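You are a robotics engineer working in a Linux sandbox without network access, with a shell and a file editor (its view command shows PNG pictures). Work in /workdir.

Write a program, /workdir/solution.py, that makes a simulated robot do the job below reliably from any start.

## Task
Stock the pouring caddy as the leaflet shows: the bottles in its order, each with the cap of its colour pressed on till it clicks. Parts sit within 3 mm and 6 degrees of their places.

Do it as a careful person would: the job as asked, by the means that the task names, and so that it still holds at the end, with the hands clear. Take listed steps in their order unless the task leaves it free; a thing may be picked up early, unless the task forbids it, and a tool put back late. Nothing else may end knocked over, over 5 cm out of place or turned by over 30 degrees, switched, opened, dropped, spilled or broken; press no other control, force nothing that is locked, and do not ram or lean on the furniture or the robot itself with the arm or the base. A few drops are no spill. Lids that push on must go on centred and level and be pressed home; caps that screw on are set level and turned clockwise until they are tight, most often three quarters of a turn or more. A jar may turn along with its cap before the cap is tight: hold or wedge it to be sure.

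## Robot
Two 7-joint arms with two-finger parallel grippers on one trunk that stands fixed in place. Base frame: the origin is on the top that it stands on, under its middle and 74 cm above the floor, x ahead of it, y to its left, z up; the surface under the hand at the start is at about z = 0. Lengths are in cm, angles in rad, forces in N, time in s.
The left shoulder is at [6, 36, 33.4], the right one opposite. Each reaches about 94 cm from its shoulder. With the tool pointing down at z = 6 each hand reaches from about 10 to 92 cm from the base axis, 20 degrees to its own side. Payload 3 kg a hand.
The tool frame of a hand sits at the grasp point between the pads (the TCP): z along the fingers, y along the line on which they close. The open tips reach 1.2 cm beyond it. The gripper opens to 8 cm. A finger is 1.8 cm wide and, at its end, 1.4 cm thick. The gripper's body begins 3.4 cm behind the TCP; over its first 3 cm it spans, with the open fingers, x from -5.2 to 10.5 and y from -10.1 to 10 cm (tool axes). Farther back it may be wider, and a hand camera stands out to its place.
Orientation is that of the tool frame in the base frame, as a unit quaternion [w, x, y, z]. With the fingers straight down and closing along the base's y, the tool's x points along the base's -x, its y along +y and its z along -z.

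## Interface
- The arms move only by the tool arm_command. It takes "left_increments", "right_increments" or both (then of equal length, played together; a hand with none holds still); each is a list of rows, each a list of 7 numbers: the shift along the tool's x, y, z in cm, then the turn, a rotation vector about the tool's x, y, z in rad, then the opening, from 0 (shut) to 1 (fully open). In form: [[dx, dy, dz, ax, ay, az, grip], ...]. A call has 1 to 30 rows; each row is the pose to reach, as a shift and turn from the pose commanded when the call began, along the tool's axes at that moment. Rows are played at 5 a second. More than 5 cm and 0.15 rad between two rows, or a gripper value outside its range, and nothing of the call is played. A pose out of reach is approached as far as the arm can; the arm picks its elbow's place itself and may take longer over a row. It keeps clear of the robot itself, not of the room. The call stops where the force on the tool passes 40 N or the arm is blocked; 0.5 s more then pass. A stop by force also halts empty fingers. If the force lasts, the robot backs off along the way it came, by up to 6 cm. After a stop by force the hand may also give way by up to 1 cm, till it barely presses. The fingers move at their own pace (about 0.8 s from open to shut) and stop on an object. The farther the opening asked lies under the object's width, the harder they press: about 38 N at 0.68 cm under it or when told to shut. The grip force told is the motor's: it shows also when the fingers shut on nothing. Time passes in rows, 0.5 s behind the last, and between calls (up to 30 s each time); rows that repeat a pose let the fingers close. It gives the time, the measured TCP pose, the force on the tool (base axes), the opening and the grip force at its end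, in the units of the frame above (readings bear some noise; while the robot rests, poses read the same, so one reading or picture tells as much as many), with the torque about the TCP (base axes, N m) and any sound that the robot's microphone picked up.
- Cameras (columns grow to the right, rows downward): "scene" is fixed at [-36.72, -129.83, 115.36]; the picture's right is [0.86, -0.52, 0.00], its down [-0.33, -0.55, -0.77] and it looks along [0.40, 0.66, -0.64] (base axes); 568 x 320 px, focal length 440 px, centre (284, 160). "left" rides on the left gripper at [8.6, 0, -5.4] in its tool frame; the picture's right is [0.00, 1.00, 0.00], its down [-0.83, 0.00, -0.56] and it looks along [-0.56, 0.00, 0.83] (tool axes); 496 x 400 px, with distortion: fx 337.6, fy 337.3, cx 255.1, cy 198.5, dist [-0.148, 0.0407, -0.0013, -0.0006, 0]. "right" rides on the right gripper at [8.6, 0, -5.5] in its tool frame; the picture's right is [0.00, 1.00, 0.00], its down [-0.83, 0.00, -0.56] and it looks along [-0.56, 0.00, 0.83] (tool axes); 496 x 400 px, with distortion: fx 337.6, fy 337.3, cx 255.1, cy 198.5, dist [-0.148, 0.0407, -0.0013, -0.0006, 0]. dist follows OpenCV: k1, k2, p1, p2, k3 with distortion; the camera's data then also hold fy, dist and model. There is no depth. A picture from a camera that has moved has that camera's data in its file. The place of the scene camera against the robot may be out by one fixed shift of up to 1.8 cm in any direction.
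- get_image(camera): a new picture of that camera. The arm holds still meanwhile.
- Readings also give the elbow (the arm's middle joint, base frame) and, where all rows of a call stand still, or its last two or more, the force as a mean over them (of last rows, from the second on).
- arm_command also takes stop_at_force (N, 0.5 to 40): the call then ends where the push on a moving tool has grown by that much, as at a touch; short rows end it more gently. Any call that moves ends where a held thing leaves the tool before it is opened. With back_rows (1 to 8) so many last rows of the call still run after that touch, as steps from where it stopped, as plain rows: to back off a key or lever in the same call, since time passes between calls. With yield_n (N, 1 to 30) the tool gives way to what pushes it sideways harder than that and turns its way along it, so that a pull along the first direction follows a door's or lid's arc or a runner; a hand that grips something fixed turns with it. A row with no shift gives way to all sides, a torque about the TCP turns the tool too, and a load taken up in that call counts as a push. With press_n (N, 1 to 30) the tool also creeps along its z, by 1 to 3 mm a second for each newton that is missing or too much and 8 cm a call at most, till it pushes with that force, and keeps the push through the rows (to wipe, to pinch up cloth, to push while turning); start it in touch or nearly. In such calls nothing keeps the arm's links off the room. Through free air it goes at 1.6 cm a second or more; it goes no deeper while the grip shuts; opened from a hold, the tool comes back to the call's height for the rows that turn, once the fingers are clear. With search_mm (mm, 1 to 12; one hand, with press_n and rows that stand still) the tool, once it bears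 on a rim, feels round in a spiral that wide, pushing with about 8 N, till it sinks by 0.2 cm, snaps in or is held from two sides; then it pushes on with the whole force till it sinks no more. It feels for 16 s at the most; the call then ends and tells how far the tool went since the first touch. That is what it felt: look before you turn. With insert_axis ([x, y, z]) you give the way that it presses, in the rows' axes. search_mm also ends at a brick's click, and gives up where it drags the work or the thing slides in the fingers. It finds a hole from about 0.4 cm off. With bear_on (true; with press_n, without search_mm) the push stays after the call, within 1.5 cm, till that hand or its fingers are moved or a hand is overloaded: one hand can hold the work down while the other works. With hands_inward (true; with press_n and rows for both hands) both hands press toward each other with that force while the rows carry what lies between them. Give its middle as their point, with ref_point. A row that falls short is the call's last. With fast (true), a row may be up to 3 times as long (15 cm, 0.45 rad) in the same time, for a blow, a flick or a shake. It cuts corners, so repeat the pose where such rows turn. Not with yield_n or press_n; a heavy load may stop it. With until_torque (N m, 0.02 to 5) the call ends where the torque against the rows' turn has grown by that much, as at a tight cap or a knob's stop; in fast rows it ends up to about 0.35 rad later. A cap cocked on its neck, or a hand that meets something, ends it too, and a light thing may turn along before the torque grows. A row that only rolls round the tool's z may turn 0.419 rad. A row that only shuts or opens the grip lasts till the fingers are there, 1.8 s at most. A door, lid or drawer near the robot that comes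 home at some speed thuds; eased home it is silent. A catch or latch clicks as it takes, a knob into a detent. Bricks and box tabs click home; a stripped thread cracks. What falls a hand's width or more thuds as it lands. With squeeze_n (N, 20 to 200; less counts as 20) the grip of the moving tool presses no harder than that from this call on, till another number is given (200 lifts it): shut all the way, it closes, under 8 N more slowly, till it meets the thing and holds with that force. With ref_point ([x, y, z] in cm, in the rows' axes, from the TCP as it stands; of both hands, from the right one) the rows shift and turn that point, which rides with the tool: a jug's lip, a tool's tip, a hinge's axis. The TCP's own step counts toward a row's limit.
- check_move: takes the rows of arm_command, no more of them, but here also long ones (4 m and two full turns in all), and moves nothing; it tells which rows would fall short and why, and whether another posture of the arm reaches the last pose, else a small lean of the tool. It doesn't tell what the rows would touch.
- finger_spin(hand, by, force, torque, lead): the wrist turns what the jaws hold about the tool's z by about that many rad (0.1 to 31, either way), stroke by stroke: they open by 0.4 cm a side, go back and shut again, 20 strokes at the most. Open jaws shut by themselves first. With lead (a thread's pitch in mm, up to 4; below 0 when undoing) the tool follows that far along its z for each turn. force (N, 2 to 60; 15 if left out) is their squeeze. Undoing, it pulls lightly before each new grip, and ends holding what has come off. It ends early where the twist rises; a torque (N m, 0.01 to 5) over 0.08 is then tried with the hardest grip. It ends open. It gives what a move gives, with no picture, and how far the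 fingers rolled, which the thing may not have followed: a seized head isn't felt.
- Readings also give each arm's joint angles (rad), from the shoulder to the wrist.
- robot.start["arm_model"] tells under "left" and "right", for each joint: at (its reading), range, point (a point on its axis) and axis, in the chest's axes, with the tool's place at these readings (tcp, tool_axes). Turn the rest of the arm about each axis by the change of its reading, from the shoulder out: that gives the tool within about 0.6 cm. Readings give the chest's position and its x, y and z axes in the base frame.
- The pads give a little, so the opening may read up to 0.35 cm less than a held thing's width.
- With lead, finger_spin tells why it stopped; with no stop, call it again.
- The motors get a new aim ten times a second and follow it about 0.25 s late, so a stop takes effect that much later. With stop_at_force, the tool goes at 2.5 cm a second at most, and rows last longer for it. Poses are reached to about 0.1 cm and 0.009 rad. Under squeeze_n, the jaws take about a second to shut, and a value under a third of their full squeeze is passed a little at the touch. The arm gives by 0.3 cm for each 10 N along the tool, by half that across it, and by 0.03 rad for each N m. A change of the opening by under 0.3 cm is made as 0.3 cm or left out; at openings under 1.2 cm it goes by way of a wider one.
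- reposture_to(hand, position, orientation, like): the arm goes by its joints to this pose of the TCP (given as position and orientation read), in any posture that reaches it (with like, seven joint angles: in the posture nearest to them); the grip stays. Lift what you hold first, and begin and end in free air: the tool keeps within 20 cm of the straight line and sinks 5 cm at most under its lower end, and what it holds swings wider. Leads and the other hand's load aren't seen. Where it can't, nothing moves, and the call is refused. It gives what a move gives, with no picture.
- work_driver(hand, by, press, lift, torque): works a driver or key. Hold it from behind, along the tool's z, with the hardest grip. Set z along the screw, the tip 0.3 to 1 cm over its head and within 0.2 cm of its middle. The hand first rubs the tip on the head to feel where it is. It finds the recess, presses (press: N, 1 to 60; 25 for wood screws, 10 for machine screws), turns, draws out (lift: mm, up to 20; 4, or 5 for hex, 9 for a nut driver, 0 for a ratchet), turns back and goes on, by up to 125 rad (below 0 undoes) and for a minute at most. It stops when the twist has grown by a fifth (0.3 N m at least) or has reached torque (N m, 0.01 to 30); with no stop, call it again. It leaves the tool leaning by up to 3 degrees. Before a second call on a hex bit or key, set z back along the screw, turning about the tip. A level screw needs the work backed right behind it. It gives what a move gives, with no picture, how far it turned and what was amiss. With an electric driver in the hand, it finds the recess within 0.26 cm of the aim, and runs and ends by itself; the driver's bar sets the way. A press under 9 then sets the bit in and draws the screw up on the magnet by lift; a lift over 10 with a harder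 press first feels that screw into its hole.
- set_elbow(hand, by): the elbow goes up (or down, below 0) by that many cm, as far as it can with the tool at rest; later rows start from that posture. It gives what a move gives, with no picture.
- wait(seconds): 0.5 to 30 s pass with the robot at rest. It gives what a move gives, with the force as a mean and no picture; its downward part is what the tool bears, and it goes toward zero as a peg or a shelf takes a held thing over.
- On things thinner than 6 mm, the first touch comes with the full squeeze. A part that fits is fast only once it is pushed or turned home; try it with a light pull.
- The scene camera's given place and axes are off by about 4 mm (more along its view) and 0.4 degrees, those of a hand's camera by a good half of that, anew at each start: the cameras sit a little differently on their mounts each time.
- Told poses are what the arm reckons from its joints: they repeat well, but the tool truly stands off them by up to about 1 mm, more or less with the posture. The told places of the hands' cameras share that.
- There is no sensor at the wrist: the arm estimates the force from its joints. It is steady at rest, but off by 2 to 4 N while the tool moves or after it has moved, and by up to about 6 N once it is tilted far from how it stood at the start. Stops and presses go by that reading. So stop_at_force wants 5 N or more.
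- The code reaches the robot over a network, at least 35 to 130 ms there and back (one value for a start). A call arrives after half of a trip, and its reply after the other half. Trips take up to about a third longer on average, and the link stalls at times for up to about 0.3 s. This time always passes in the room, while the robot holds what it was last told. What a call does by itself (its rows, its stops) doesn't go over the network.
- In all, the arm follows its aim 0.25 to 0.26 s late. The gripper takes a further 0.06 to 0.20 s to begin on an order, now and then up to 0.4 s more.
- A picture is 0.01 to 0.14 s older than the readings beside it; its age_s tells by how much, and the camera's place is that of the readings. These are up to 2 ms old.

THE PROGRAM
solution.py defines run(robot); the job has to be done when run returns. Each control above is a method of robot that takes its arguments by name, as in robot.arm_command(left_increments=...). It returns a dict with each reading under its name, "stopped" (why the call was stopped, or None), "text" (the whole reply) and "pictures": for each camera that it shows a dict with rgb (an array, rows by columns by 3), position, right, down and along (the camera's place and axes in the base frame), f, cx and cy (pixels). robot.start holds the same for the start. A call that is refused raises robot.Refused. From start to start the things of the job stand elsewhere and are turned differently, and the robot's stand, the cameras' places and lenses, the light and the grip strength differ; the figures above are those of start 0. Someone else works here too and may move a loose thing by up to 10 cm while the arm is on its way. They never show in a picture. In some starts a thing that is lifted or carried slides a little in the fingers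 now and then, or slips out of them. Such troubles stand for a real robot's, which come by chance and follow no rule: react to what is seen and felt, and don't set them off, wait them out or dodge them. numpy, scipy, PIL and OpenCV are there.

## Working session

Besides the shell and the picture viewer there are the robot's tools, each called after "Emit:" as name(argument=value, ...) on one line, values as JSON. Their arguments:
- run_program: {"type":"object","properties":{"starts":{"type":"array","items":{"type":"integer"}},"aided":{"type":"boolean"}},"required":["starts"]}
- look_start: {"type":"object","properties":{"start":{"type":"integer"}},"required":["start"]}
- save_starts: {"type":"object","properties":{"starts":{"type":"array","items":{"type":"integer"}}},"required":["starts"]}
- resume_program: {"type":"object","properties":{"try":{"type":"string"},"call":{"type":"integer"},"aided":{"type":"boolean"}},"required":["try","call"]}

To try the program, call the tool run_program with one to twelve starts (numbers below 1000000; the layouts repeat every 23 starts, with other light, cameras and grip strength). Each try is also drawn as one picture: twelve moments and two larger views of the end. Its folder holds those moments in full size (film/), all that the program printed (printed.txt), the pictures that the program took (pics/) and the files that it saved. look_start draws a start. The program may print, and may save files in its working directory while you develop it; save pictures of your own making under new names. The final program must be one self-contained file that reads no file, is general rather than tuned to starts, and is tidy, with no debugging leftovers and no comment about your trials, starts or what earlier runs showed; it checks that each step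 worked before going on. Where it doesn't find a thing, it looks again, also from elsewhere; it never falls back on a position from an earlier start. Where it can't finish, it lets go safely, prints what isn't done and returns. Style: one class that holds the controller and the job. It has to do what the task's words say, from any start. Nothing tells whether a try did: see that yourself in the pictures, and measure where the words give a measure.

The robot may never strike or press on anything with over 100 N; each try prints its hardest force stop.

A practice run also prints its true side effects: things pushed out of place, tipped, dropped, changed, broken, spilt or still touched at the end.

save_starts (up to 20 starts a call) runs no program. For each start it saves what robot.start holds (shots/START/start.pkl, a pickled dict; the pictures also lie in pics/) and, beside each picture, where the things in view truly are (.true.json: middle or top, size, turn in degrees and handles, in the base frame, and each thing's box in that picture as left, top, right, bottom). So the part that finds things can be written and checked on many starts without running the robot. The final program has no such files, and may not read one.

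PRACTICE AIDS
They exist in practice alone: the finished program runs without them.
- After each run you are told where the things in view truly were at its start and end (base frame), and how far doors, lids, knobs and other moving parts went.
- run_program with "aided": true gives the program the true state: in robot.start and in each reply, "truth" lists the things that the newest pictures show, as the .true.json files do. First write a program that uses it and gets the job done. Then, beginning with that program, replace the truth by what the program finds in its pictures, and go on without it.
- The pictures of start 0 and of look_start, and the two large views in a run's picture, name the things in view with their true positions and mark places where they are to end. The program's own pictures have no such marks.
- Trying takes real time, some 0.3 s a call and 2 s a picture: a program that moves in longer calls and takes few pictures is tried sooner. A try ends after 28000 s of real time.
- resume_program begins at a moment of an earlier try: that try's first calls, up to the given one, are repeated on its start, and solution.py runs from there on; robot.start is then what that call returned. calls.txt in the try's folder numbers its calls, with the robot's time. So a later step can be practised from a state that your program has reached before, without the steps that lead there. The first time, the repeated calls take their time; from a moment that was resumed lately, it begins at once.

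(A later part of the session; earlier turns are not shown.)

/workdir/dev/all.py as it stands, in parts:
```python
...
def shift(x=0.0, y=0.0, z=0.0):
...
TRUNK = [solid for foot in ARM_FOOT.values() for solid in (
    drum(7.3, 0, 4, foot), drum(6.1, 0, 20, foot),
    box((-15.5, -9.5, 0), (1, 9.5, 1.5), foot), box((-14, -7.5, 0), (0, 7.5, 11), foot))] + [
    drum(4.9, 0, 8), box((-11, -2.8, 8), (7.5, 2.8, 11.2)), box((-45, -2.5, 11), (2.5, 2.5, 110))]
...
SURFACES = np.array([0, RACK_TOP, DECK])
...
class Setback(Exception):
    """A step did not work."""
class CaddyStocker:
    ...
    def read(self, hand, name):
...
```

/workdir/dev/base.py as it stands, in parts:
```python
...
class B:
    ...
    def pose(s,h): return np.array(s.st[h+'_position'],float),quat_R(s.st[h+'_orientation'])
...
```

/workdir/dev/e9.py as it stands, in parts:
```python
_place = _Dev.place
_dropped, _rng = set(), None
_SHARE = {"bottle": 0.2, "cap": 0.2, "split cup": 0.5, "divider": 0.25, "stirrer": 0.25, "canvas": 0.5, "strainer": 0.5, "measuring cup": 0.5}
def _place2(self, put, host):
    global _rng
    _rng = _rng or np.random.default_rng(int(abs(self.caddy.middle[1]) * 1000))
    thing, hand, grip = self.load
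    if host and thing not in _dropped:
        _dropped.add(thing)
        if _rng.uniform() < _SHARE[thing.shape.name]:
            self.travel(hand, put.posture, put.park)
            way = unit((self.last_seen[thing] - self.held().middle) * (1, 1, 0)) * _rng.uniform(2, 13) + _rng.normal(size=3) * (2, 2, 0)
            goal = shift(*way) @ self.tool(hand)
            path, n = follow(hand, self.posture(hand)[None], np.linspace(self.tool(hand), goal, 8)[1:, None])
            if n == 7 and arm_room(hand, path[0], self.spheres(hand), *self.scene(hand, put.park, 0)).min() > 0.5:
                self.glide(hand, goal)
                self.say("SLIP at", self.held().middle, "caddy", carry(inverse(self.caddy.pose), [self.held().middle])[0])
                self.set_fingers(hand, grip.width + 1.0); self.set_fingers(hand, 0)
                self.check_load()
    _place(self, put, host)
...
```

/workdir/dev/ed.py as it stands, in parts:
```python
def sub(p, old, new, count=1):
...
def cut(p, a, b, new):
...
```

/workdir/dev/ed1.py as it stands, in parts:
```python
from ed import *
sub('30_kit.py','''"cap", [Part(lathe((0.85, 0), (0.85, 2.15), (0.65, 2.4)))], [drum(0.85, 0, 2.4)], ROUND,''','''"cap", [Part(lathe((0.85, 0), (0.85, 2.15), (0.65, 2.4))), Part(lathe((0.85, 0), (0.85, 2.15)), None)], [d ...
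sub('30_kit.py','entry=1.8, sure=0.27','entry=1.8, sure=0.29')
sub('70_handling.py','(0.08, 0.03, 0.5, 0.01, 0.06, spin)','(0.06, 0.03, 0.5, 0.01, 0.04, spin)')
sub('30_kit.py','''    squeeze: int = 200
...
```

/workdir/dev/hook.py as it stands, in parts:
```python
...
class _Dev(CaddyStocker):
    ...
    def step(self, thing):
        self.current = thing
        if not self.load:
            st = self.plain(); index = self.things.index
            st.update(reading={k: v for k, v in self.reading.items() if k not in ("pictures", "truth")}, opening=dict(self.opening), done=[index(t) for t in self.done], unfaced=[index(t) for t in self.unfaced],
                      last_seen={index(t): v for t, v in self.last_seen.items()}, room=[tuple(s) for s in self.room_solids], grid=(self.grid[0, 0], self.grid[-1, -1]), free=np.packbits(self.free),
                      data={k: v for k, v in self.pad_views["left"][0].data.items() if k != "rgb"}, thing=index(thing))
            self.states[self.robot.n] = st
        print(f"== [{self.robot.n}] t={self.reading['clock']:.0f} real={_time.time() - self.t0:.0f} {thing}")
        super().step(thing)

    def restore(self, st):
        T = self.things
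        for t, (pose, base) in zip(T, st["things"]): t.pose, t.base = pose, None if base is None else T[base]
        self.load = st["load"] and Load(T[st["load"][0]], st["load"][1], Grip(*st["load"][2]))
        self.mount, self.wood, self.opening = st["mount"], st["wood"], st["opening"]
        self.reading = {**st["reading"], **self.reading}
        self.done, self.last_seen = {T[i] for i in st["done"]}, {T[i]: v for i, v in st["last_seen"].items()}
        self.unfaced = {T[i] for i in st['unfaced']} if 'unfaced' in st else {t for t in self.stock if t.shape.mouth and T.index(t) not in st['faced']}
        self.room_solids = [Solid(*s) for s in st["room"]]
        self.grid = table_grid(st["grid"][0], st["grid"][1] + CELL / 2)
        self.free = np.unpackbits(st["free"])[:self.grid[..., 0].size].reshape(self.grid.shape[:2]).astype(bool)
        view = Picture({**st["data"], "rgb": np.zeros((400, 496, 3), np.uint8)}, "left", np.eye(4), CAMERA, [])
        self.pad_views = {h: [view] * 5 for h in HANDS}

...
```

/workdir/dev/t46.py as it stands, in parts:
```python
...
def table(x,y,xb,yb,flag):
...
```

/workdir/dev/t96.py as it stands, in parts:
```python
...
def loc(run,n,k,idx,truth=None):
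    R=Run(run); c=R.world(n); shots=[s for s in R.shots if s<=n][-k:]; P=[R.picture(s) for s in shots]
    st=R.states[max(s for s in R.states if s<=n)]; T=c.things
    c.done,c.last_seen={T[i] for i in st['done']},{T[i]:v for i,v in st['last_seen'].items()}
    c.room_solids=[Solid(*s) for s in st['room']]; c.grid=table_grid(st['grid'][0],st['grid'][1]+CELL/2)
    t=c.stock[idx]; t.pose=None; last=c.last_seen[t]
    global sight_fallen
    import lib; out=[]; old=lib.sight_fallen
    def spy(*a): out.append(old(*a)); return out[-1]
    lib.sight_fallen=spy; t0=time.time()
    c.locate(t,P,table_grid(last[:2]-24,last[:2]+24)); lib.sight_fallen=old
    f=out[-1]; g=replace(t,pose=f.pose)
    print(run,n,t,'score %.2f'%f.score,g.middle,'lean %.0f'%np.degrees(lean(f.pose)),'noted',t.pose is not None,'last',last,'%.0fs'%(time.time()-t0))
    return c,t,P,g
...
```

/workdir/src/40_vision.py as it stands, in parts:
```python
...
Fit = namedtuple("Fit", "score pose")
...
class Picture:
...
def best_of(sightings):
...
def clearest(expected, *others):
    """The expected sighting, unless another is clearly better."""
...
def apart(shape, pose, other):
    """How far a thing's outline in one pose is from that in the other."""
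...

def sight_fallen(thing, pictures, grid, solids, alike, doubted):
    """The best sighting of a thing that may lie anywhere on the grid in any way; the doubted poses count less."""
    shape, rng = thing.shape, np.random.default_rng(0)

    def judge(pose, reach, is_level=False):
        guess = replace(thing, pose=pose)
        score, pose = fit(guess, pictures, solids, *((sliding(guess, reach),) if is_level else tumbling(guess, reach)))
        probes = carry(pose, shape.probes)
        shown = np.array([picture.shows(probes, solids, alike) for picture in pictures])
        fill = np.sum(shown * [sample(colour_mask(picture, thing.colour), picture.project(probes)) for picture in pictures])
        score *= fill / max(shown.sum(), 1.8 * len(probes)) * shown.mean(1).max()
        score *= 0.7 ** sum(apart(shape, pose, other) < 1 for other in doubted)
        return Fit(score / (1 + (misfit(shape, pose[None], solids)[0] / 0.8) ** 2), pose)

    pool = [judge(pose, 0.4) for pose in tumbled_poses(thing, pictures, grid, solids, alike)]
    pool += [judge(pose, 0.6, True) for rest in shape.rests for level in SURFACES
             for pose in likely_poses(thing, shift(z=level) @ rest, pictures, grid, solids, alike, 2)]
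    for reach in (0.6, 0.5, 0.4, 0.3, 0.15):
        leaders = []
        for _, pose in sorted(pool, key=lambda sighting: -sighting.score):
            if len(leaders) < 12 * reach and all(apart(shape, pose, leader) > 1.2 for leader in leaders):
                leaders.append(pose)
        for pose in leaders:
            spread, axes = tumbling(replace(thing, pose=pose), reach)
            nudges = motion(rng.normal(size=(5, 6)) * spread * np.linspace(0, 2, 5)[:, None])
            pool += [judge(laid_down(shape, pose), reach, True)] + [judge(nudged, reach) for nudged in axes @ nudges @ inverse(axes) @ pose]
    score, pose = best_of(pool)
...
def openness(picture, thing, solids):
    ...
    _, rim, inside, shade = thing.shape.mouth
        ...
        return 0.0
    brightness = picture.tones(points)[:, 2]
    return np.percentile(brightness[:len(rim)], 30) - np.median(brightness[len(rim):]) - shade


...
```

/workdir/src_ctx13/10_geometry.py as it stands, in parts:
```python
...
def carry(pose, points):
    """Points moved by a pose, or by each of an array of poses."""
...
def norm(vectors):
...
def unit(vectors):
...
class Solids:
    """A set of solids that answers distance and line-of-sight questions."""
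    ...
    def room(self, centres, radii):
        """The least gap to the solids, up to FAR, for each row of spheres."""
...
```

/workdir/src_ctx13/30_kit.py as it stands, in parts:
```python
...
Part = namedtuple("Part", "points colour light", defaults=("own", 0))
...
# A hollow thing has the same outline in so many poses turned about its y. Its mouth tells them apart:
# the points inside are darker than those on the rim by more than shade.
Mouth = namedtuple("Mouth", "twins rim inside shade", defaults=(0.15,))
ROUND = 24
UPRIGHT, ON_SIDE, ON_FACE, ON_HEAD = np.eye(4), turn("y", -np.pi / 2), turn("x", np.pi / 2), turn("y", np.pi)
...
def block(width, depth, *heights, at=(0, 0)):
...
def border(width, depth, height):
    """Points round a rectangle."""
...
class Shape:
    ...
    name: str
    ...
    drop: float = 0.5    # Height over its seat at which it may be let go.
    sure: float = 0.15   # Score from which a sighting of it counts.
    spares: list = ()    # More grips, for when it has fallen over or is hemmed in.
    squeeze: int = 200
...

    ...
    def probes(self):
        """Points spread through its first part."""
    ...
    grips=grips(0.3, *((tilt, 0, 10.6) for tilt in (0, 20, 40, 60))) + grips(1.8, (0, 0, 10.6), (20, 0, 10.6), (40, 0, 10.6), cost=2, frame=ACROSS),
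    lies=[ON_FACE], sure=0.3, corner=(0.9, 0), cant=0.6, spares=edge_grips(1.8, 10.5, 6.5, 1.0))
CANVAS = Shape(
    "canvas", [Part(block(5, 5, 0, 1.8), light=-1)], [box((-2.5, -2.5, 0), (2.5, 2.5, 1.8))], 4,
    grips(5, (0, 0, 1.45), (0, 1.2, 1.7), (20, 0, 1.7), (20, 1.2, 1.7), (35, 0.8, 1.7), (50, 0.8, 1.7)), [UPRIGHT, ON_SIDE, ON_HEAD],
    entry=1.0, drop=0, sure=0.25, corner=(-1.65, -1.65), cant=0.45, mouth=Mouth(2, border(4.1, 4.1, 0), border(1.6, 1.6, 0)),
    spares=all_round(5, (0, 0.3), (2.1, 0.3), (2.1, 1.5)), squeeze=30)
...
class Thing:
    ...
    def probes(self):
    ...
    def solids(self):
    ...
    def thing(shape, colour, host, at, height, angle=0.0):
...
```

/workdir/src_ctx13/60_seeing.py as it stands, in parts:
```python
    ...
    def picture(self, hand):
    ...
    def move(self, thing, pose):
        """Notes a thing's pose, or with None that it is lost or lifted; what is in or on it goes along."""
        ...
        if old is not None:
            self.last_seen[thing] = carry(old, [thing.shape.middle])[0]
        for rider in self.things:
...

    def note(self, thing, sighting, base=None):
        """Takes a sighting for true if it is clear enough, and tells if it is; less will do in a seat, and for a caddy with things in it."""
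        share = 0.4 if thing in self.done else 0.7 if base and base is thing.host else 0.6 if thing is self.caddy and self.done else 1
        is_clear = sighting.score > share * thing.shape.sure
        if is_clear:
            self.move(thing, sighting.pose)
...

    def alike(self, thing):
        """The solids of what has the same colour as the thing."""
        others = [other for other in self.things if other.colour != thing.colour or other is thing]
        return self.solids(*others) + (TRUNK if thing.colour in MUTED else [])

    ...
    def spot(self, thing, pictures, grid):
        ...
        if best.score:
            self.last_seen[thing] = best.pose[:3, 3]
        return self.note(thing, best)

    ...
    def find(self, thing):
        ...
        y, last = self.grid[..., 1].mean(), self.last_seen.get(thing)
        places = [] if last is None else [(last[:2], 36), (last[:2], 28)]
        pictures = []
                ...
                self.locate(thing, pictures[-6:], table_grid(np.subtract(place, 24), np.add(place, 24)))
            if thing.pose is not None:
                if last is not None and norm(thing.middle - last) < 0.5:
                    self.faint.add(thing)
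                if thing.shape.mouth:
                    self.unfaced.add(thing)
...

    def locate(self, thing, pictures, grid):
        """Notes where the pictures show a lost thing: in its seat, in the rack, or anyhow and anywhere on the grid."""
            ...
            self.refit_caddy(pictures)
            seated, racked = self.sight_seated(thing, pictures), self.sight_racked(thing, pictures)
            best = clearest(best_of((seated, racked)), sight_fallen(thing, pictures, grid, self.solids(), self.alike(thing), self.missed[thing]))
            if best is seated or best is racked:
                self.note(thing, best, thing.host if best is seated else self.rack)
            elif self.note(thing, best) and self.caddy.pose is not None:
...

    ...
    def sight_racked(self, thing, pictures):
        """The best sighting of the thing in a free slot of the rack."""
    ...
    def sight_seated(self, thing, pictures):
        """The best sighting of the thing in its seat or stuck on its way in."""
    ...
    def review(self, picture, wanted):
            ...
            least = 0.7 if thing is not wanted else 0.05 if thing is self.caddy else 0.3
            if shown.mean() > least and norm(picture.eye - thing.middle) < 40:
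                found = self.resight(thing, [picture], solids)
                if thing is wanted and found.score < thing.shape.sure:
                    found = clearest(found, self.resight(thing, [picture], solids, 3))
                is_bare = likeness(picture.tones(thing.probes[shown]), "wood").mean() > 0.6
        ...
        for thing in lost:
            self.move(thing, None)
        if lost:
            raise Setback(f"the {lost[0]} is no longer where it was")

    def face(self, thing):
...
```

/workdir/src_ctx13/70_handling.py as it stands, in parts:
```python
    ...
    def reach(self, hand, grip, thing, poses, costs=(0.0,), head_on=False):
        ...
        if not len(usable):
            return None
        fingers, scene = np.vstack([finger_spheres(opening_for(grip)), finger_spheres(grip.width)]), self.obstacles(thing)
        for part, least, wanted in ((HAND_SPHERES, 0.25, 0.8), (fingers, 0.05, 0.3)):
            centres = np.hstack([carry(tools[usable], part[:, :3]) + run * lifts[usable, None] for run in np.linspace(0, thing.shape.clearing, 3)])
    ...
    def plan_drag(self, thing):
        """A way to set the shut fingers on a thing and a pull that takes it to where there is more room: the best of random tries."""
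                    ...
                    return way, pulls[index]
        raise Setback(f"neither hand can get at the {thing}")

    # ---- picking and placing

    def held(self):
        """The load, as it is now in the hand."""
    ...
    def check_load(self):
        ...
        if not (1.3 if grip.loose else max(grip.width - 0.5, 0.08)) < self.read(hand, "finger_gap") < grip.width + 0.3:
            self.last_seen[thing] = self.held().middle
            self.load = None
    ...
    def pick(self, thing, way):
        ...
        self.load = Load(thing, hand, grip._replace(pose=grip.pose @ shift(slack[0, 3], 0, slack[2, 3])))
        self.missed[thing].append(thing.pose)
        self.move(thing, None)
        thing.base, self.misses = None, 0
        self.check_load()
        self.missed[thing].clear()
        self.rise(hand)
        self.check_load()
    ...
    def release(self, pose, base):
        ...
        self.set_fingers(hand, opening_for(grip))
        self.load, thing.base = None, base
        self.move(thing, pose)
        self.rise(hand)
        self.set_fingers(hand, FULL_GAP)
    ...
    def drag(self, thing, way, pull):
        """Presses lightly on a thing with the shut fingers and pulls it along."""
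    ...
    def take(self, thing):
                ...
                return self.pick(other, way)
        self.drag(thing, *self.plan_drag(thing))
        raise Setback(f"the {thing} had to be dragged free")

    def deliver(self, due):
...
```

View /workdir/pics/m.png

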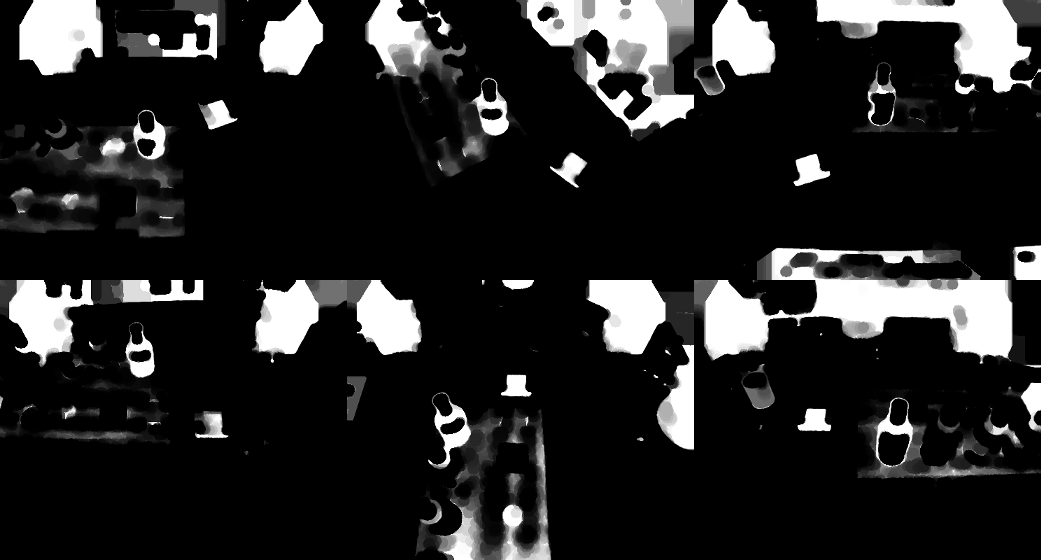

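```bash
cd /workdir/dev; export OMP_NUM_THREADS=1 OPENBLAS_NUM_THREADS=1; cat > /tmp/e.py <<'E'
from ed import *
sub('30_kit.py','[Part(block(5, 5, 0, 1.8), light=-1)]','[Part(block(5, 5, 0, 1.8), None, -1)]')
sub('30_kit.py','mouth=Mouth(2, border(4.1, 4.1, 0), border(1.6, 1.6, 0))','mouth=Mouth(2, border(4.1, 4.1, 0), np.zeros((0, 3)), -0.5)')
sub('30_kit.py','''# the points inside are darker than those on the rim by more than shade.
''','''# the points on its rim are lighter by more than shade than those inside or, with none given, than the table.
''')
sub('40_vision.py','- np.median(brightness[len(rim):]) - shade','- (np.median(brightness[len(rim):]) if len(inside) else 0) - shade')
sub('30_kit.py','''    sure: float = 0.15   # Score from which a sighting of it counts.
''','''    sure: float = 0.15   # Score from which a sighting of it counts,
    chance: float = 0.0  # and the score that stray edges may give it in its empty seat.
''')
sub('30_kit.py','lies=[ON_FACE], sure=0.3, corner=(0.9, 0)','lies=[ON_FACE], sure=0.3, chance=0.42, corner=(0.9, 0)')
cut('60_seeing.py','        share = 0.4 if thing in self.done','        if is_clear:','''        if base and base is thing.host:
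            is_clear = sighting.score > max((0.4 if thing in self.done else 0.7) * thing.shape.sure, thing.shape.chance)
        else:
            is_clear = sighting.score > (0.6 if thing is self.caddy and self.done else 1) * thing.shape.sure
''')
sub('40_vision.py','''def sight_fallen(thing, pictures, grid, solids, alike, doubted):
    """The best sighting of a thing that may lie anywhere on the grid in any way; the doubted poses count less."""''','''def sight_fallen(thing, pictures, grid, solids, alike, credit):
    """The best sighting of a thing that may lie anywhere on the grid in any way; credit tells how much a pose counts."""''')
sub('40_vision.py','''        score *= 0.7 ** sum(apart(shape, pose, other) < 1 for other in doubted)
        return Fit(score / (1''','''        return Fit(score * credit(pose) / (1''')
sub('60_seeing.py','''            seated, racked = self.sight_seated(thing, pictures), self.sight_racked(thing, pictures)
            best = clearest(best_of((seated, racked)), sight_fallen(thing, pictures, grid, self.solids(), self.alike(thing), self.missed[thing]))
''','''            seated, racked = self.sight_seated(thing, pictures), self.sight_racked(thing, pictures)
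            fallen = sight_fallen(thing, pictures, grid, self.solids(), self.alike(thing), lambda pose: self.credit(thing, pose))
            best = clearest(best_of((seated if seated.score > thing.shape.chance else racked, racked)), fallen)
''')
sub('60_seeing.py','''    def locate(self, thing''','''    def credit(self, thing, pose):
        """How much a sighting of a lost thing counts: nothing in the furniture, less far from its last place or where it was not got."""
        middle = carry(pose, [thing.shape.middle])
        if Solids(self.room_solids).room(middle[None], np.zeros(1)) < 0:
            return 0.0
        way = norm((middle[0] - self.last_seen.get(thing, middle[0]))[:2])
        return np.interp(way, (10, 25), (1, 0.8)) * 0.7 ** sum(apart(thing.shape, pose, other) < 1 for other in self.missed[thing])

    def locate(self, thing''')
sub('60_seeing.py','''            if shown.mean() > least and norm(picture.eye - thing.middle) < 40:
''','''            if shown.mean() > least and norm(picture.eye - thing.middle) < 40:
                if thing is self.caddy and unit(picture.eye - thing.probes[shown].mean(0))[2] < 0.5:
                    continue  # A grazing view tells little about how far off it is.
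''')
E
PYTHONPATH=.:$PYTHONPATH python3 /tmp/e.py; python3 t96.py "'027_start52',1363,3,15" "'027_start52',1376,6,15" "'027_start58',868,3,15" "'027_start58',877,6,15" "'027_start60',1102,3,15" "'027_start59',785,3,12" "'027_start67',1094,3,19" "'027_start67',1225,6,19" "'027_start52',1591,3,18" "'027_start52',2243,3,18"; sed -n 60,160p ../src/10_geometry.py
```

```text
027_start52 1363 black canvas score 0.19 [42.19 -6.69  0.9 ] lean 0 noted False last [37.25  1.04 14.61] 6s
027_start52 1376 black canvas score 0.23 [42.16 -6.57  0.9 ] lean 180 noted False last [37.25  1.04 14.61] 7s
027_start58 868 black canvas score 0.27 [27.26 -6.99  0.9 ] lean 0 noted True last [27.43 -0.18 14.67] 5s
027_start58 877 black canvas score 0.21 [27.23 -6.98  0.9 ] lean 180 noted False last [27.43 -0.18 14.67] 8s
027_start60 1102 black canvas score 0.55 [ 28.44 -40.04   0.9 ] lean 180 noted True last [ 28.21 -40.06  14.66] 5s
027_start59 785 white split cup score 0.60 [ 53.96 -36.06   2.5 ] lean 180 noted True last [ 54.   -36.11   2.5 ] 6s
027_start67 1094 birch stirrer score 0.29 [38.21 40.33  5.79] lean 137 noted False last [25.6  26.59  8.67] 5s
027_start67 1225 birch stirrer score 0.37 [43.11 38.83  2.65] lean 90 noted True last [25.39 26.66  8.83] 7s
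027_start52 1591 birch stirrer score 0.19 [42.71 -8.6   1.71] lean 96 noted False last [31.1   1.93 19.42] 5s
027_start52 2243 birch stirrer score 0.31 [43.35 15.07  2.65] lean 90 noted True last [29.42  1.51  6.85] 5s
    return np.linalg.inv(pose)


def carry(pose, points):
    """Points moved by a pose, or by each of an array of poses."""
    return np.asarray(points, float) @ np.swapaxes(pose[..., :3, :3], -1, -2) + pose[..., None, :3, 3]


def norm(vectors):
    return np.linalg.norm(vectors, axis=-1)


def unit(vectors):
    return vectors / np.maximum(norm(vectors), 1e-9)[..., None]


def around(count):
    return np.arange(count) * 2 * np.pi / count


def heading(vector):
    return np.arctan2(vector[1], vector[0])


def lean(pose):
    """The angle between a pose's z and the vertical."""
    return np.arccos(np.clip(pose[..., 2, 2], -1, 1))


# A box, or a cylinder about its z, grown all round by pad.
Solid = namedtuple("Solid", "pose half round pad", defaults=(False, 0.0))


def box(low, high, pose=np.eye(4)):
    low, high = np.array(low, float), np.array(high, float)
    return Solid(pose @ shift(*(low + high) / 2), (high - low) / 2)


def drum(radius, low, high, pose=np.eye(4)):
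    return box((-radius, -radius, low), (radius, radius, high), pose)._replace(round=True)


def floor_at(level):
    return box((-200, -200, -50), (200, 200, level))


def balls(spheres):
    return [Solid(shift(*sphere[:3]), np.zeros(3), False, sphere[3]) for sphere in spheres]


def sphere_gap(centres, radii, others, other_radii):
    """For each row the least gap between two sets of spheres."""
    squares = (centres ** 2).sum(2)[:, :, None] + (others ** 2).sum(2)[:, None] - 2 * centres @ np.swapaxes(others, 1, 2)
    return (np.sqrt(np.abs(squares)) - radii[:, None] - other_radii).min((1, 2), initial=Solids.FAR)


class Solids:
    """A set of solids that answers distance and line-of-sight questions."""
    FAR = 5.0

    def __init__(self, solids):
        poses, self.half, self.round, self.pad = (np.array(column) for column in zip(*solids))
        self.axes, self.middle = poses[:, :3, :3], poses[:, :3, 3]
        self.bound = norm(self.half) + self.pad

    def room(self, centres, radii):
        """The least gap to the solids, up to FAR, for each row of spheres."""
        if centres.size > 40000 and len(centres) > 1:
            return np.concatenate([self.room(half, radii) for half in np.array_split(centres, 2)])
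        points = centres.reshape(-1, 3)
        radii = np.broadcast_to(radii, centres.shape[:-1]).ravel()
        apart = (points ** 2).sum(1)[:, None] + (self.middle ** 2).sum(1) - 2 * points @ self.middle.T
        i, j = np.nonzero(apart < (radii[:, None] + self.bound + self.FAR) ** 2)
        local = np.abs(np.einsum("nab,na->nb", self.axes[j], points[i] - self.middle[j]))
        out = local - self.half[j]
        is_round = self.round[j]
        out[is_round, 0] = norm(local[is_round, :2]) - self.half[j[is_round], 0]
        out[is_round, 1] = -99.0
        gaps = norm(np.maximum(out, 0)) + np.minimum(out.max(1), 0) - self.pad[j] - radii[i]
        least = np.full(len(centres), self.FAR)
        np.minimum.at(least, i // centres.shape[1], gaps)
        return least

    def hide(self, eye, points, grow=0.0):
        """Which points the solids hide from the eye."""
        rays = points - eye
        to_middle = self.middle - eye
        along = np.clip(rays @ to_middle.T / (rays ** 2).sum(1)[:, None], 0, 1)
        miss = (to_middle ** 2).sum(1) - 2 * along * (rays @ to_middle.T) + along ** 2 * (rays ** 2).sum(1)[:, None]
        i, j = np.nonzero(miss < (self.bound + grow) ** 2)
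        start = np.einsum("nab,na->nb", self.axes[j], -to_middle[j])
        way = np.einsum("nab,na->nb", self.axes[j], rays[i]) + 1e-9
        half = self.half[j] + (self.pad[j] + grow)[:, None]
        ends = np.sort([(-half - start) / way, (half - start) / way], axis=0)
        enter, leave = np.maximum(ends[0].max(1), 0), np.minimum(ends[1].min(1), 1)
        nearest = np.clip(-(start * way)[:, :2].sum(1) / (way[:, :2] ** 2).sum(1), enter, leave)
        off_axis = norm(start[:, :2] + nearest[:, None] * way[:, :2])
        hit = (enter < leave) & (~self.round[j] | (off_axis < half[:, 0]))
        return np.bincount(i[hit], minlength=len(points)) > 0
```

```bash
cd /workdir/dev; export OMP_NUM_THREADS=1 OPENBLAS_NUM_THREADS=1; grep -n "last_seen" ../src/*.py hook.py e*.py st.py | cut -c1-170; cat > /tmp/e.py <<'E'
from ed import *
cut('60_seeing.py','    def credit(self','    def locate(self','')
sub('60_seeing.py','''            fallen = sight_fallen(thing, pictures, grid, self.solids(), self.alike(thing), lambda pose: self.credit(thing, pose))
''','''            fallen = sight_fallen(self.last_seen.get(thing, thing), pictures, grid, self.solids(), self.alike(thing), self.missed[thing])
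''')
sub('60_seeing.py','''        """The solids of what has the same colour as the thing."""''','''        """The solids of what has or may have the same colour as the thing."""''')
sub('60_seeing.py','return self.solids(*others) + (TRUNK if','return self.solids(*others) + self.room_solids + (TRUNK if')
sub('60_seeing.py','self.last_seen[thing] = carry(old, [thing.shape.middle])[0]','self.last_seen[thing] = replace(thing, pose=old)')
sub('60_seeing.py','self.last_seen[thing] = best.pose[:3, 3]','self.last_seen[thing] = replace(thing, pose=best.pose)')
sub('60_seeing.py','[(last[:2], 36), (last[:2], 28)]','[(last.middle[:2], 36), (last.middle[:2], 28)]')
sub('60_seeing.py','norm(thing.middle - last) < 0.5','norm(thing.middle - last.middle) < 0.5')
sub('70_handling.py','self.last_seen[thing] = self.held().middle','self.last_seen[thing] = self.held()')
sub('40_vision.py','''def sight_fallen(thing, pictures, grid, solids, alike, credit):
    """The best sighting of a thing that may lie anywhere on the grid in any way; credit tells how much a pose counts."""''','''def sight_fallen(thing, pictures, grid, solids, alike, doubted):
    """The best sighting of a thing that may have gone from its pose to anywhere on the grid; the doubted poses count less."""''')
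sub('40_vision.py','''        return Fit(score * credit(pose) / (1''','''        score *= 0.7 ** sum(apart(shape, pose, other) < 1 for other in doubted)
        return Fit(score / (1''')
sub('40_vision.py','''    for reach in (0.6, 0.5, 0.4, 0.3, 0.15):
        leaders''','''    if thing.pose is not None:
        pool += [judge(shift(z=level - carry(thing.pose, shape.points)[:, 2].min()) @ thing.pose, 0.6, True) for level in SURFACES]
    for reach in (0.6, 0.5, 0.4, 0.3, 0.15):
        leaders''')
sub('70_handling.py','''        self.drag(thing, *self.plan_drag(thing))
        raise Setback(f"the {thing} had to be dragged free")
''','''        self.missed[thing].append(thing.pose)
        if dragging := self.plan_drag(thing):
            self.drag(thing, *dragging)
        self.move(thing, None)
        raise Setback(f"the {thing} had to be dragged free" if dragging else f"neither hand can get at the {thing}")
''')
sub('70_handling.py','''        raise Setback(f"neither hand can get at the {thing}")

    # ----''','''        return None

    # ----''')
sub('70_handling.py','''        self.move(thing, None)
        thing.base = None

    def blockers''','''        thing.base = None

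    def blockers''')
import re
def fsub(p,a,b):
    s=open(p).read(); assert a in s,(p,a); open(p,'w').write(s.replace(a,b))
fsub('hook.py','{index(t): v for t, v in self.last_seen.items()}','{index(t): v.pose for t, v in self.last_seen.items()}')
fsub('hook.py','{T[i]: v for i, v in st["last_seen"].items()}','{T[i]: replace(T[i], pose=v if v.ndim > 1 else shift(*v - T[i].shape.middle)) for i, v in st["last_seen"].items()}')
for p in('st.py','t96.py'): fsub(p,"{T[i]:v for i,v in st['last_seen'].items()}","{T[i]:replace(T[i],pose=v if v.ndim>1 else shift(*v-T[i].shape.middle)) for i,v in st['last_seen'].items()}")
fsub('e9.py','self.last_seen[thing] -','self.last_seen[thing].middle -')
fsub('t96.py','last=c.last_seen[t]','last=c.last_seen[t].middle\n    if truth: d=P[-1].data; last=np.array(d["position"])-np.array(d["along"])*d["position"][2]/d["along"][2]')
E
PYTHONPATH=.:$PYTHONPATH python3 /tmp/e.py; python3 t96.py "'027_start52',1363,3,15" "'027_start52',1405,3,15,1" "'027_start52',1433,3,15,1" "'027_start52',1470,6,15,1" "'027_start58',868,3,15" "'027_start58',906,3,15,1" "'027_start58',949,3,15,1" "'027_start58',965,6,15,1" "'027_start59',785,3,12" "'027_start67',1094,3,19"  "'027_start52',1591,3,18"; grep "SLIP" ../runs/027_start67/log.txt ../runs/027_start52/log.txt | tail -12
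```

```text
../src/50_motion.py:42:        self.last_seen = {}
../src/60_seeing.py:69:            self.last_seen[thing] = carry(old, [thing.shape.middle])[0]
../src/60_seeing.py:108:            self.last_seen[thing] = best.pose[:3, 3]
../src/60_seeing.py:129:        slots = {thing: slot for thing, slot in zip(plates, RACK_SLOTS) if thing.base is self.rack or thing not in self.last_seen}
../src/60_seeing.py:171:        y, last = self.grid[..., 1].mean(), self.last_seen.get(thing)
../src/60_seeing.py:194:        way = norm((middle[0] - self.last_seen.get(thing, middle[0]))[:2])
../src/60_seeing.py:201:        elif thing is self.rack or thing.shape in PLATES and thing not in self.last_seen:
../src/70_handling.py:201:            self.last_seen[thing] = self.held().middle
hook.py:155:                      last_seen={index(t): v for t, v in self.last_seen.items()}, room=[tuple(s) for s in self.room_solids], grid=(self.grid[0, 0], self.grid[
hook.py:167:        self.done, self.last_seen = {T[i] for i in st["done"]}, {T[i]: v for i, v in st["last_seen"].items()}
e3.py:19:            self.last_seen[t] = self.held().middle; self.opening[hand] = FULL_GAP; self.load = None
e3.py:22:            for _ in range(3): pics += self.overview([self.last_seen[t][:2]], 36, pics)
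e3.py:23:            tr = self.true_of(t, self.last_seen[t])
e3.py:24:            print("DROP", i, n, self.robot.n, self.last_seen[t], tr and {k: tr[k] for k in tr if k != "box"})
e9.py:13:            way = unit((self.last_seen[thing] - self.held().middle) * (1, 1, 0)) * _rng.uniform(2, 13) + _rng.normal(size=3) * (2, 2, 0)
st.py:10:    c.done,c.last_seen={T[i] for i in st['done']},{T[i]:v for i,v in st['last_seen'].items()}
027_start52 1363 black canvas score 0.21 [57.43 15.25  8.  ] lean 66 noted False last [37.25  1.04 14.61] 6s
027_start52 1405 black canvas score 0.27 [27.09 26.62  3.97] lean 102 noted True last [20.1  16.97 -0.  ] 8s
027_start52 1433 black canvas score 0.12 [25.5  28.74  4.83] lean 32 noted False last [20.08 50.92  0.  ] 5s
027_start52 1470 black canvas score 0.30 [42.18 -6.53  0.9 ] lean 0 noted True last [ 19.91 -17.15   0.  ] 9s
027_start58 868 black canvas score 0.27 [27.26 -6.99  0.9 ] lean 0 noted True last [27.43 -0.18 14.67] 5s
027_start58 906 black canvas score 0.41 [27.01 27.83  5.13] lean 1 noted True last [20.11 16.83  0.  ] 9s
027_start58 949 black canvas score 0.32 [27.3  -7.05  0.9 ] lean 0 noted True last [ 52.04 -17.45   0.  ] 6s
027_start58 965 black canvas score 0.29 [27.2  -6.99  0.9 ] lean 0 noted True last [ 20.06 -17.46   0.  ] 9s
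027_start59 785 white split cup score 0.60 [ 53.96 -36.06   2.5 ] lean 180 noted True last [ 54.   -36.11   2.5 ] 8s
027_start67 1094 birch stirrer score 0.22 [43.12 33.66  3.04] lean 94 noted False last [25.6  26.59  8.67] 7s
027_start52 1591 birch stirrer score 0.21 [43.91 17.39  3.35] lean 90 noted False last [31.1   1.93 19.42] 6s
../runs/027_start67/log.txt:  [178] SLIP at [29.13 35.12 18.8 ] caddy [ 6.93 -1.8  18.8 ]
../runs/027_start67/log.txt:  [456] SLIP at [40.96 24.71 17.34] caddy [17.3   9.93 17.34]
../runs/027_start67/log.txt:  [594] SLIP at [29.1  51.47  8.97] caddy [-9.58 -2.06  8.97]
../runs/027_start67/log.txt:  [690] SLIP at [29.34 48.78 16.97] caddy [-6.78 -1.57 16.97]
../runs/027_start67/log.txt:  [820] SLIP at [40.46 29.65 16.59] caddy [12.36  9.42 16.59]
../runs/027_start67/log.txt:  [964] SLIP at [27.34 31.65 19.4 ] caddy [10.29 -3.69 19.4 ]
../runs/027_start52/log.txt:  [104] SLIP at [39.44 30.18 18.88] caddy [-13.25   8.49  18.88]
../runs/027_start52/log.txt:  [227] SLIP at [38.92 26.77 18.79] caddy [-9.68  7.94 18.79]
../runs/027_start52/log.txt:  [1236] SLIP at [26.35 21.5  14.32] caddy [-4.63 -4.77 14.32]
../runs/027_start52/log.txt:  [1350] SLIP at [37.28  1.03 14.59] caddy [15.93  6.3  14.59]
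../runs/027_start52/log.txt:  [1578] SLIP at [31.12  1.94 19.44] caddy [15.11  0.03 19.44]
```

```bash
cd /workdir/dev; export OMP_NUM_THREADS=1 OPENBLAS_NUM_THREADS=1; cat > /tmp/e.py <<'E'
from ed import *
sub('60_seeing.py','''        others = [other for other in self.things if other.colour != thing.colour or other is thing]
''','''        colours = ("white", "blue", "teal") if thing.colour == "black" else (thing.colour,)
        others = [other for other in self.things if other.colour not in colours or other is thing]
''')
sub('30_kit.py','entry=1.0, drop=0, sure=0.25','entry=1.0, drop=0, sure=0.2')
E
PYTHONPATH=.:$PYTHONPATH python3 /tmp/e.py; python3 t96.py "'027_start52',1363,3,15" "'027_start52',1376,6,15" "'027_start52',1405,6,15,1" "'027_start52',1422,3,15,1" "'027_start52',1433,3,15,1" "'027_start58',868,3,15" "'027_start58',906,3,15,1" "'027_start58',923,3,15,1" "'027_start58',933,6,15,1" "'027_start58',886,3,15,1"; cat t77.py
```

```text
027_start52 1363 black canvas score 0.19 [42.19 -6.69  0.9 ] lean 0 noted False last [37.25  1.04 14.61] 7s
027_start52 1376 black canvas score 0.24 [42.15 -6.57  0.9 ] lean 0 noted True last [37.25  1.04 14.61] 12s
027_start52 1405 black canvas score 0.24 [42.63 -5.37  1.35] lean 171 noted True last [20.1  16.97 -0.  ] 9s
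027_start52 1422 black canvas score 0.12 [35.13 33.   10.51] lean 152 noted False last [51.94 50.82  0.  ] 6s
027_start52 1433 black canvas score 0.08 [30.13 26.97  9.92] lean 97 noted False last [20.08 50.92  0.  ] 7s
027_start58 868 black canvas score 0.27 [27.26 -6.99  0.9 ] lean 0 noted True last [27.43 -0.18 14.67] 6s
027_start58 906 black canvas score 0.26 [27.28 -7.01  0.9 ] lean 0 noted True last [20.11 16.83  0.  ] 6s
027_start58 923 black canvas score 0.10 [70.38 34.24  2.04] lean 150 noted False last [52.07 50.68  0.  ] 6s
027_start58 933 black canvas score 0.06 [ 3.46 48.71  2.82] lean 47 noted False last [20.11 50.61  0.  ] 7s
027_start58 886 black canvas score 0.14 [28.   -3.35  3.06] lean 11 noted False last [52.14 16.69  0.  ] 5s
"t77.py RUNS... : replay the survey's vision; margins of true against false sightings"
from v import *
import t75,time
NAMES={"caddy":"pouring caddy","split cup":"split cup","divider":"cup divider","stirrer":"paint stirrer","measuring cup":"measuring cup","strainer":"flower strainer","canvas":"small black canvas"}
def survey_set(name):
    R=Run(name); end=min(R.states); ns=[n for n in R.shots if n<=end]; mount=R.notes[ns[-1]]['mount']
    Ps=[R.picture(n) for n in ns]
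    for P in Ps: P.mount=mount[P.hand]
    T=[t for n in [0]+ns for t in (R.log[n][2].get('truth') or [])]
    return R,Ps,T,R.world(ns[-1])
def replay(name):
    R,Ps,T,c=survey_set(name); st=R.states[min(R.states)]
    for t in c.things: t.pose=t.base=None
    c.caddy.pose=st['things'][0][0]; y=c.caddy.middle[1]; c.grid=table_grid((-6,y-70),(80,y+70)); near=c.grid[20:-25,40:-30]
    c.leaflet.pose=st['things'][2][0]; c.spot_rack(Ps,near); out={}
    f=c.sight_resting
    def g(thing,*a): out[thing]=f(thing,*a); return out[thing]
    c.sight_resting=g; c.spot_stock(Ps,near); res=[]
    for thing,(b,r) in out.items():
        k=c.things.index(thing); ref=st['things'][k][0]
        nm=NAMES.get(thing.shape.name) or f"{thing.colour} {'paint bottle' if thing.shape is BOTTLE else 'spout cap'}"
        tr=[t['centre'] for t in T if t['name']==nm]
        e=norm(carry(b.pose,[thing.shape.middle])[0]-tr[0]) if tr and b.pose is not None else 0
        res.append((str(thing)+(' WRONG' if e>1 else ''),b.score/thing.shape.sure,r.score/thing.shape.sure))
    return res
if __name__=='__main__':
    for name in sys.argv[1:]:
        for d in sorted(glob.glob(f'/workdir/runs/{name}_start*')):
            if os.path.exists(d+'/rec.pkl'):
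                try: res=replay(os.path.basename(d))
                except Exception as e: print(d,repr(e)); continue
                print(os.path.basename(d),' | '.join(f'{n} {g:.1f}/{b:.1f}' for n,g,b in res if g<1.25 or b>0.55*g or 'WRONG' in n),flush=True)
```

```bash
cd /workdir/dev; export OMP_NUM_THREADS=1 OPENBLAS_NUM_THREADS=1; cat > /tmp/e.py <<'E'
from ed import *
sub('60_seeing.py','''        return self.solids(*others) + self.room_solids + (TRUNK if''','''        return self.solids(*others) + (self.room_solids if self.free is not None else []) + (TRUNK if''')
def fsub(p,a,b):
    s=open(p).read(); assert a in s,(p,a); open(p,'w').write(s.replace(a,b))
fsub('t96.py',"c.room_solids=[","c.free=1; c.room_solids=[")
E
PYTHONPATH=.:$PYTHONPATH python3 /tmp/e.py; for s in 67 49 58; do echo "## $s"; grep "divider\|dragged to" ../runs/027_start$s/log.txt | grep "locate\|drag\|SLIP\|neither\|pick teal" | cut -c1-150 | uniq -c -f3 | head -17; done
```

```text
## 67
      1   [645] pick teal divider [45.09 44.88  3.8 ] left lean 12 w0.3 cost 5.1 q[ 0.08 -0.04 -0.28  2.49 -0.06  0.9  -0.14] cpu 0.3
      1   [678] pick teal divider [45.12 39.82  3.8 ] left lean 18 w0.3 cost 4.4 q[ 0.89 -0.02 -0.97  2.43 -0.04  1.04 -0.04] cpu 0.4
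      1   [703] locate teal divider [0.02 0.69] [30.23 45.23  3.35] lean 90 level True base None teal divider err [-0.07  0.03  0.05] tilt 90 cpu 9
      1   [703] drag teal divider [30.23 45.23  3.35] left lean 2 pull [ 0.14 -1.29  0.  ] from [30.27 45.23  5.05]
      1   [703] drag teal divider [30.23 45.23  3.35] left lean 3 pull [-1.32 -3.52  0.  ] from [30.29 45.23  5.05]
      1   [703] drag teal divider [30.23 45.23  3.35] left lean 1 pull [-0.36 -7.44  0.  ] from [30.24 45.23  5.05]
      1   [713] dragged to [29.93 37.84  4.62] F [-2.4  1.4  6.6]
      1 teal divider: the teal divider had to be dragged free
      1   [731] locate teal divider [0.02 0.67] [29.93 37.92  3.35] lean 90 level True base None teal divider err [0.03 0.02 0.05] tilt 90 cpu 7
      1   [731] drag teal divider [29.93 37.92  3.35] left lean 5 pull [-0.48  4.15  0.  ] from [30.04 37.91  5.04]
      1   [731] drag teal divider [29.93 37.92  3.35] left lean 2 pull [0.05 1.48 0.  ] from [29.98 37.91  5.05]
      1   [731] drag teal divider [29.93 37.92  3.35] left lean 3 pull [-0.1   4.89  0.  ] from [30.   37.92  5.05]
      1   [731] drag teal divider [29.93 37.92  3.35] left lean 1 pull [-0.94  3.93  0.  ] from [29.96 37.92  5.05]
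      1   [731] drag teal divider [29.93 37.92  3.35] left lean 1 pull [0.16 2.05 0.  ] from [29.91 37.92  5.05]
      1   [731] drag teal divider [29.93 37.92  3.35] right lean 14 pull [0.8 1.6 0. ] from [29.63 37.91  5.11]
      1   [745] dragged to [30.42 39.56  4.81] F [-1.5 -3.5  2.9]
      1 teal divider: the teal divider had to be dragged free
## 49
      1   [660] pick teal divider [44.06 44.54  3.8 ] left lean 25 w0.3 cost 4.8 q[ 0.22  0.04 -0.4   2.36 -0.06  1.17 -0.14] cpu 0.4
      1   [689] pick teal divider [44.03 39.63  3.8 ] left lean 25 w0.3 cost 3.8 q[ 0.07  0.02 -0.15  2.38 -0.03  1.17 -0.06] cpu 0.2
      1   [713] locate teal divider [0.05 0.61] [32.39 46.78  6.2 ] lean 27 level False base None teal divider err [-0.01  0.08  0.1 ] tilt 27 cpu 11
      1   [713] drag teal divider [32.39 46.78  6.2 ] left lean 9 pull [-4.85 -5.36  0.  ] from [32.24 46.88 10.58]
      1   [722] dragged to [27.33 41.58  9.92] F [ 1.5  1.8 -1.8]
      1 teal divider: the teal divider had to be dragged free
      1   [737] locate teal divider [0.03 0.58] [32.04 46.5   6.21] lean 34 level False base None teal divider err [-0.06 -0.    0.01] tilt 35 cpu 12
      1   [737] drag teal divider [32.04 46.5   6.21] left lean 1 pull [-3.   -7.37  0.  ] from [32.03 46.51  9.91]
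      1   [746] drag teal divider [32.08 46.48  6.13] left lean 6 pull [-4.74 -6.69  0.  ] from [32.02 46.59  9.32]
      1   [753] dragged to [27.34 39.93  8.29] F [ 0.6  2.2 -0.4]
      1 teal divider: the teal divider had to be dragged free
      1   [769] locate teal divider [0.04 0.66] [31.42 43.16  4.72] lean 89 level False base None teal divider err [0.02 0.06 0.02] tilt 90 cpu 11
      1   [769] drag teal divider [31.42 43.16  4.72] left lean 9 pull [-2.34 -3.09  0.  ] from [31.23 43.16  7.2 ]
      1   [779] dragged to [28.96 40.03  6.34] F [ 1.   1.9 -0.9]
      1 teal divider: the teal divider had to be dragged free
      1   [800] locate teal divider [0.07 0.75] [31.44 43.13  4.56] lean 88 level False base None teal divider err [-0.06  0.03 -0.04] tilt 90 cpu 11
      1   [800] drag teal divider [31.44 43.13  4.56] left lean 22 pull [0.02 1.43 0.  ] from [30.99 43.09  6.87]
## 58
      1   [751] pick teal divider [44.76 23.16  3.8 ] right lean 12 w0.3 cost 4.1 q[0.82 0.77 0.15 1.28 0.07 1.22 0.92] cpu 1.9
      1   [775] locate teal divider [0.01 0.6 ] [35.43 27.67  5.08] lean 92 level False base None teal divider err [ 0.03  0.07 -0.12] tilt 90 cpu 11
      8 teal divider: neither hand can get at the teal divider
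      1   [775] drag teal divider [35.43 27.67  5.08] left lean 13 pull [3.2  0.92 0.  ] from [35.41 27.41  8.96]
      1   [786] dragged to [38.55 28.32  8.46] F [-0.5  0.4  2.8]
      1 teal divider: the teal divider had to be dragged free
      1   [799] locate teal divider [0.02 0.75] [36.82 27.94  5.14] lean 90 level False base None teal divider err [-0.18 -0.06  0.04] tilt 90 cpu 10
      2 teal divider: neither hand can get at the teal divider
      1   [799] pick teal divider [44.38 17.62  3.8 ] right lean 18 w0.3 cost 5.4 q[ 0.99  0.39  0.02  1.96 -0.45  0.66  1.32] cpu 1.5
      5 teal divider: neither hand can get at the teal divider
      1   [1204] drag teal divider [36.99 28.1   5.2 ] left lean 32 pull [7.3  0.69 0.  ] from [37.62 28.08  8.72]
      9 teal divider: neither hand can get at the teal divider
      1   [1448] drag teal divider [36.96 28.    5.12] left lean 37 pull [5.88 0.19 0.  ] from [37.69 27.99  8.68]
      1   [1455] dragged to [43.59 28.18  8.29] F [-2.4  0.1  0.4]
      1 teal divider: the teal divider had to be dragged free
      1   [1467] locate teal divider [0.02 0.6 ] [42.16 27.44  0.15] lean 90 level True base None  cpu 8
      1   [1467] drag teal divider [42.16 27.44  0.15] left lean 18 pull [2.82 3.31 0.  ] from [42.46 27.65  1.99]
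```

```bash
cd /workdir/dev; sed -e 's/_dropped, _rng = set(), None/_dropped, _rng = [], None/; s/if host and thing not in _dropped:/if host and _dropped.count(thing) < 2:/; s/_dropped.add(thing)/_dropped.append(thing)/; s/"canvas": 0.5/"canvas": 1.0/; s/_rng.uniform(2, 13)/_rng.uniform(3, 9)/' e9.py > e10.py; cd ..; python3 dev/build.py dev only=15 exp=dev/e10.py; cat dev/build.py | head -30
```

```text
2301 lines
"usage: build.py final | dev [only=0,1,2] [resume=RUN:CALL (my numbering)] [exp=FILE]"
import sys,glob,pickle,base64,zlib
src=''.join(open(f).read() for f in sorted(glob.glob('/workdir/src/[0-9]*.py')))
if sys.argv[1]=='dev':
    o=dict(a.split('=') for a in sys.argv[2:]); src+=open('/workdir/dev/hook.py').read()
    src+=f"_ONLY = {eval('['+o['only']+']') if 'only' in o else None}\n"
    if 'resume' in o:
        run,call=o['resume'].split(':'); call=int(call); d=pickle.load(open(f'/workdir/runs/{run}/rec.pkl','rb'))
        k=max(n for n in d['states'] if n<=call); st=d['states'][k]; log=d['log'][:call-d['first']+1]
        for n,note in d['notes']:
            if k<n<=call: st.update(note)
        for nm,kw,r in log:
            if isinstance(r,dict): st['reading'].update({a:b for a,b in r.items() if a not in('pictures','truth')})
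            for h in('left','right'):
                if h+'_increments' in kw: st['opening'][h]=kw[h+'_increments'][-1][6]*8
        theirs=d.get('skew',0); theirs+=sum(isinstance(r,str) for _,_,r in log)
        print('resume_program call =',call-theirs)
        src+=f"_FIRST = {call-theirs}\n_STATE = _pickle.loads(_zlib.decompress(_b64.b64decode({base64.b64encode(zlib.compress(pickle.dumps(st)))!r})))\n"
    else: src+="_FIRST, _STATE = 0, None\n"
    if 'exp' in o: src+=open(o['exp']).read()
compile(src,'s','exec'); open('/workdir/solution.py','w').write(src); print(len(src.split('\n')),'lines')
```

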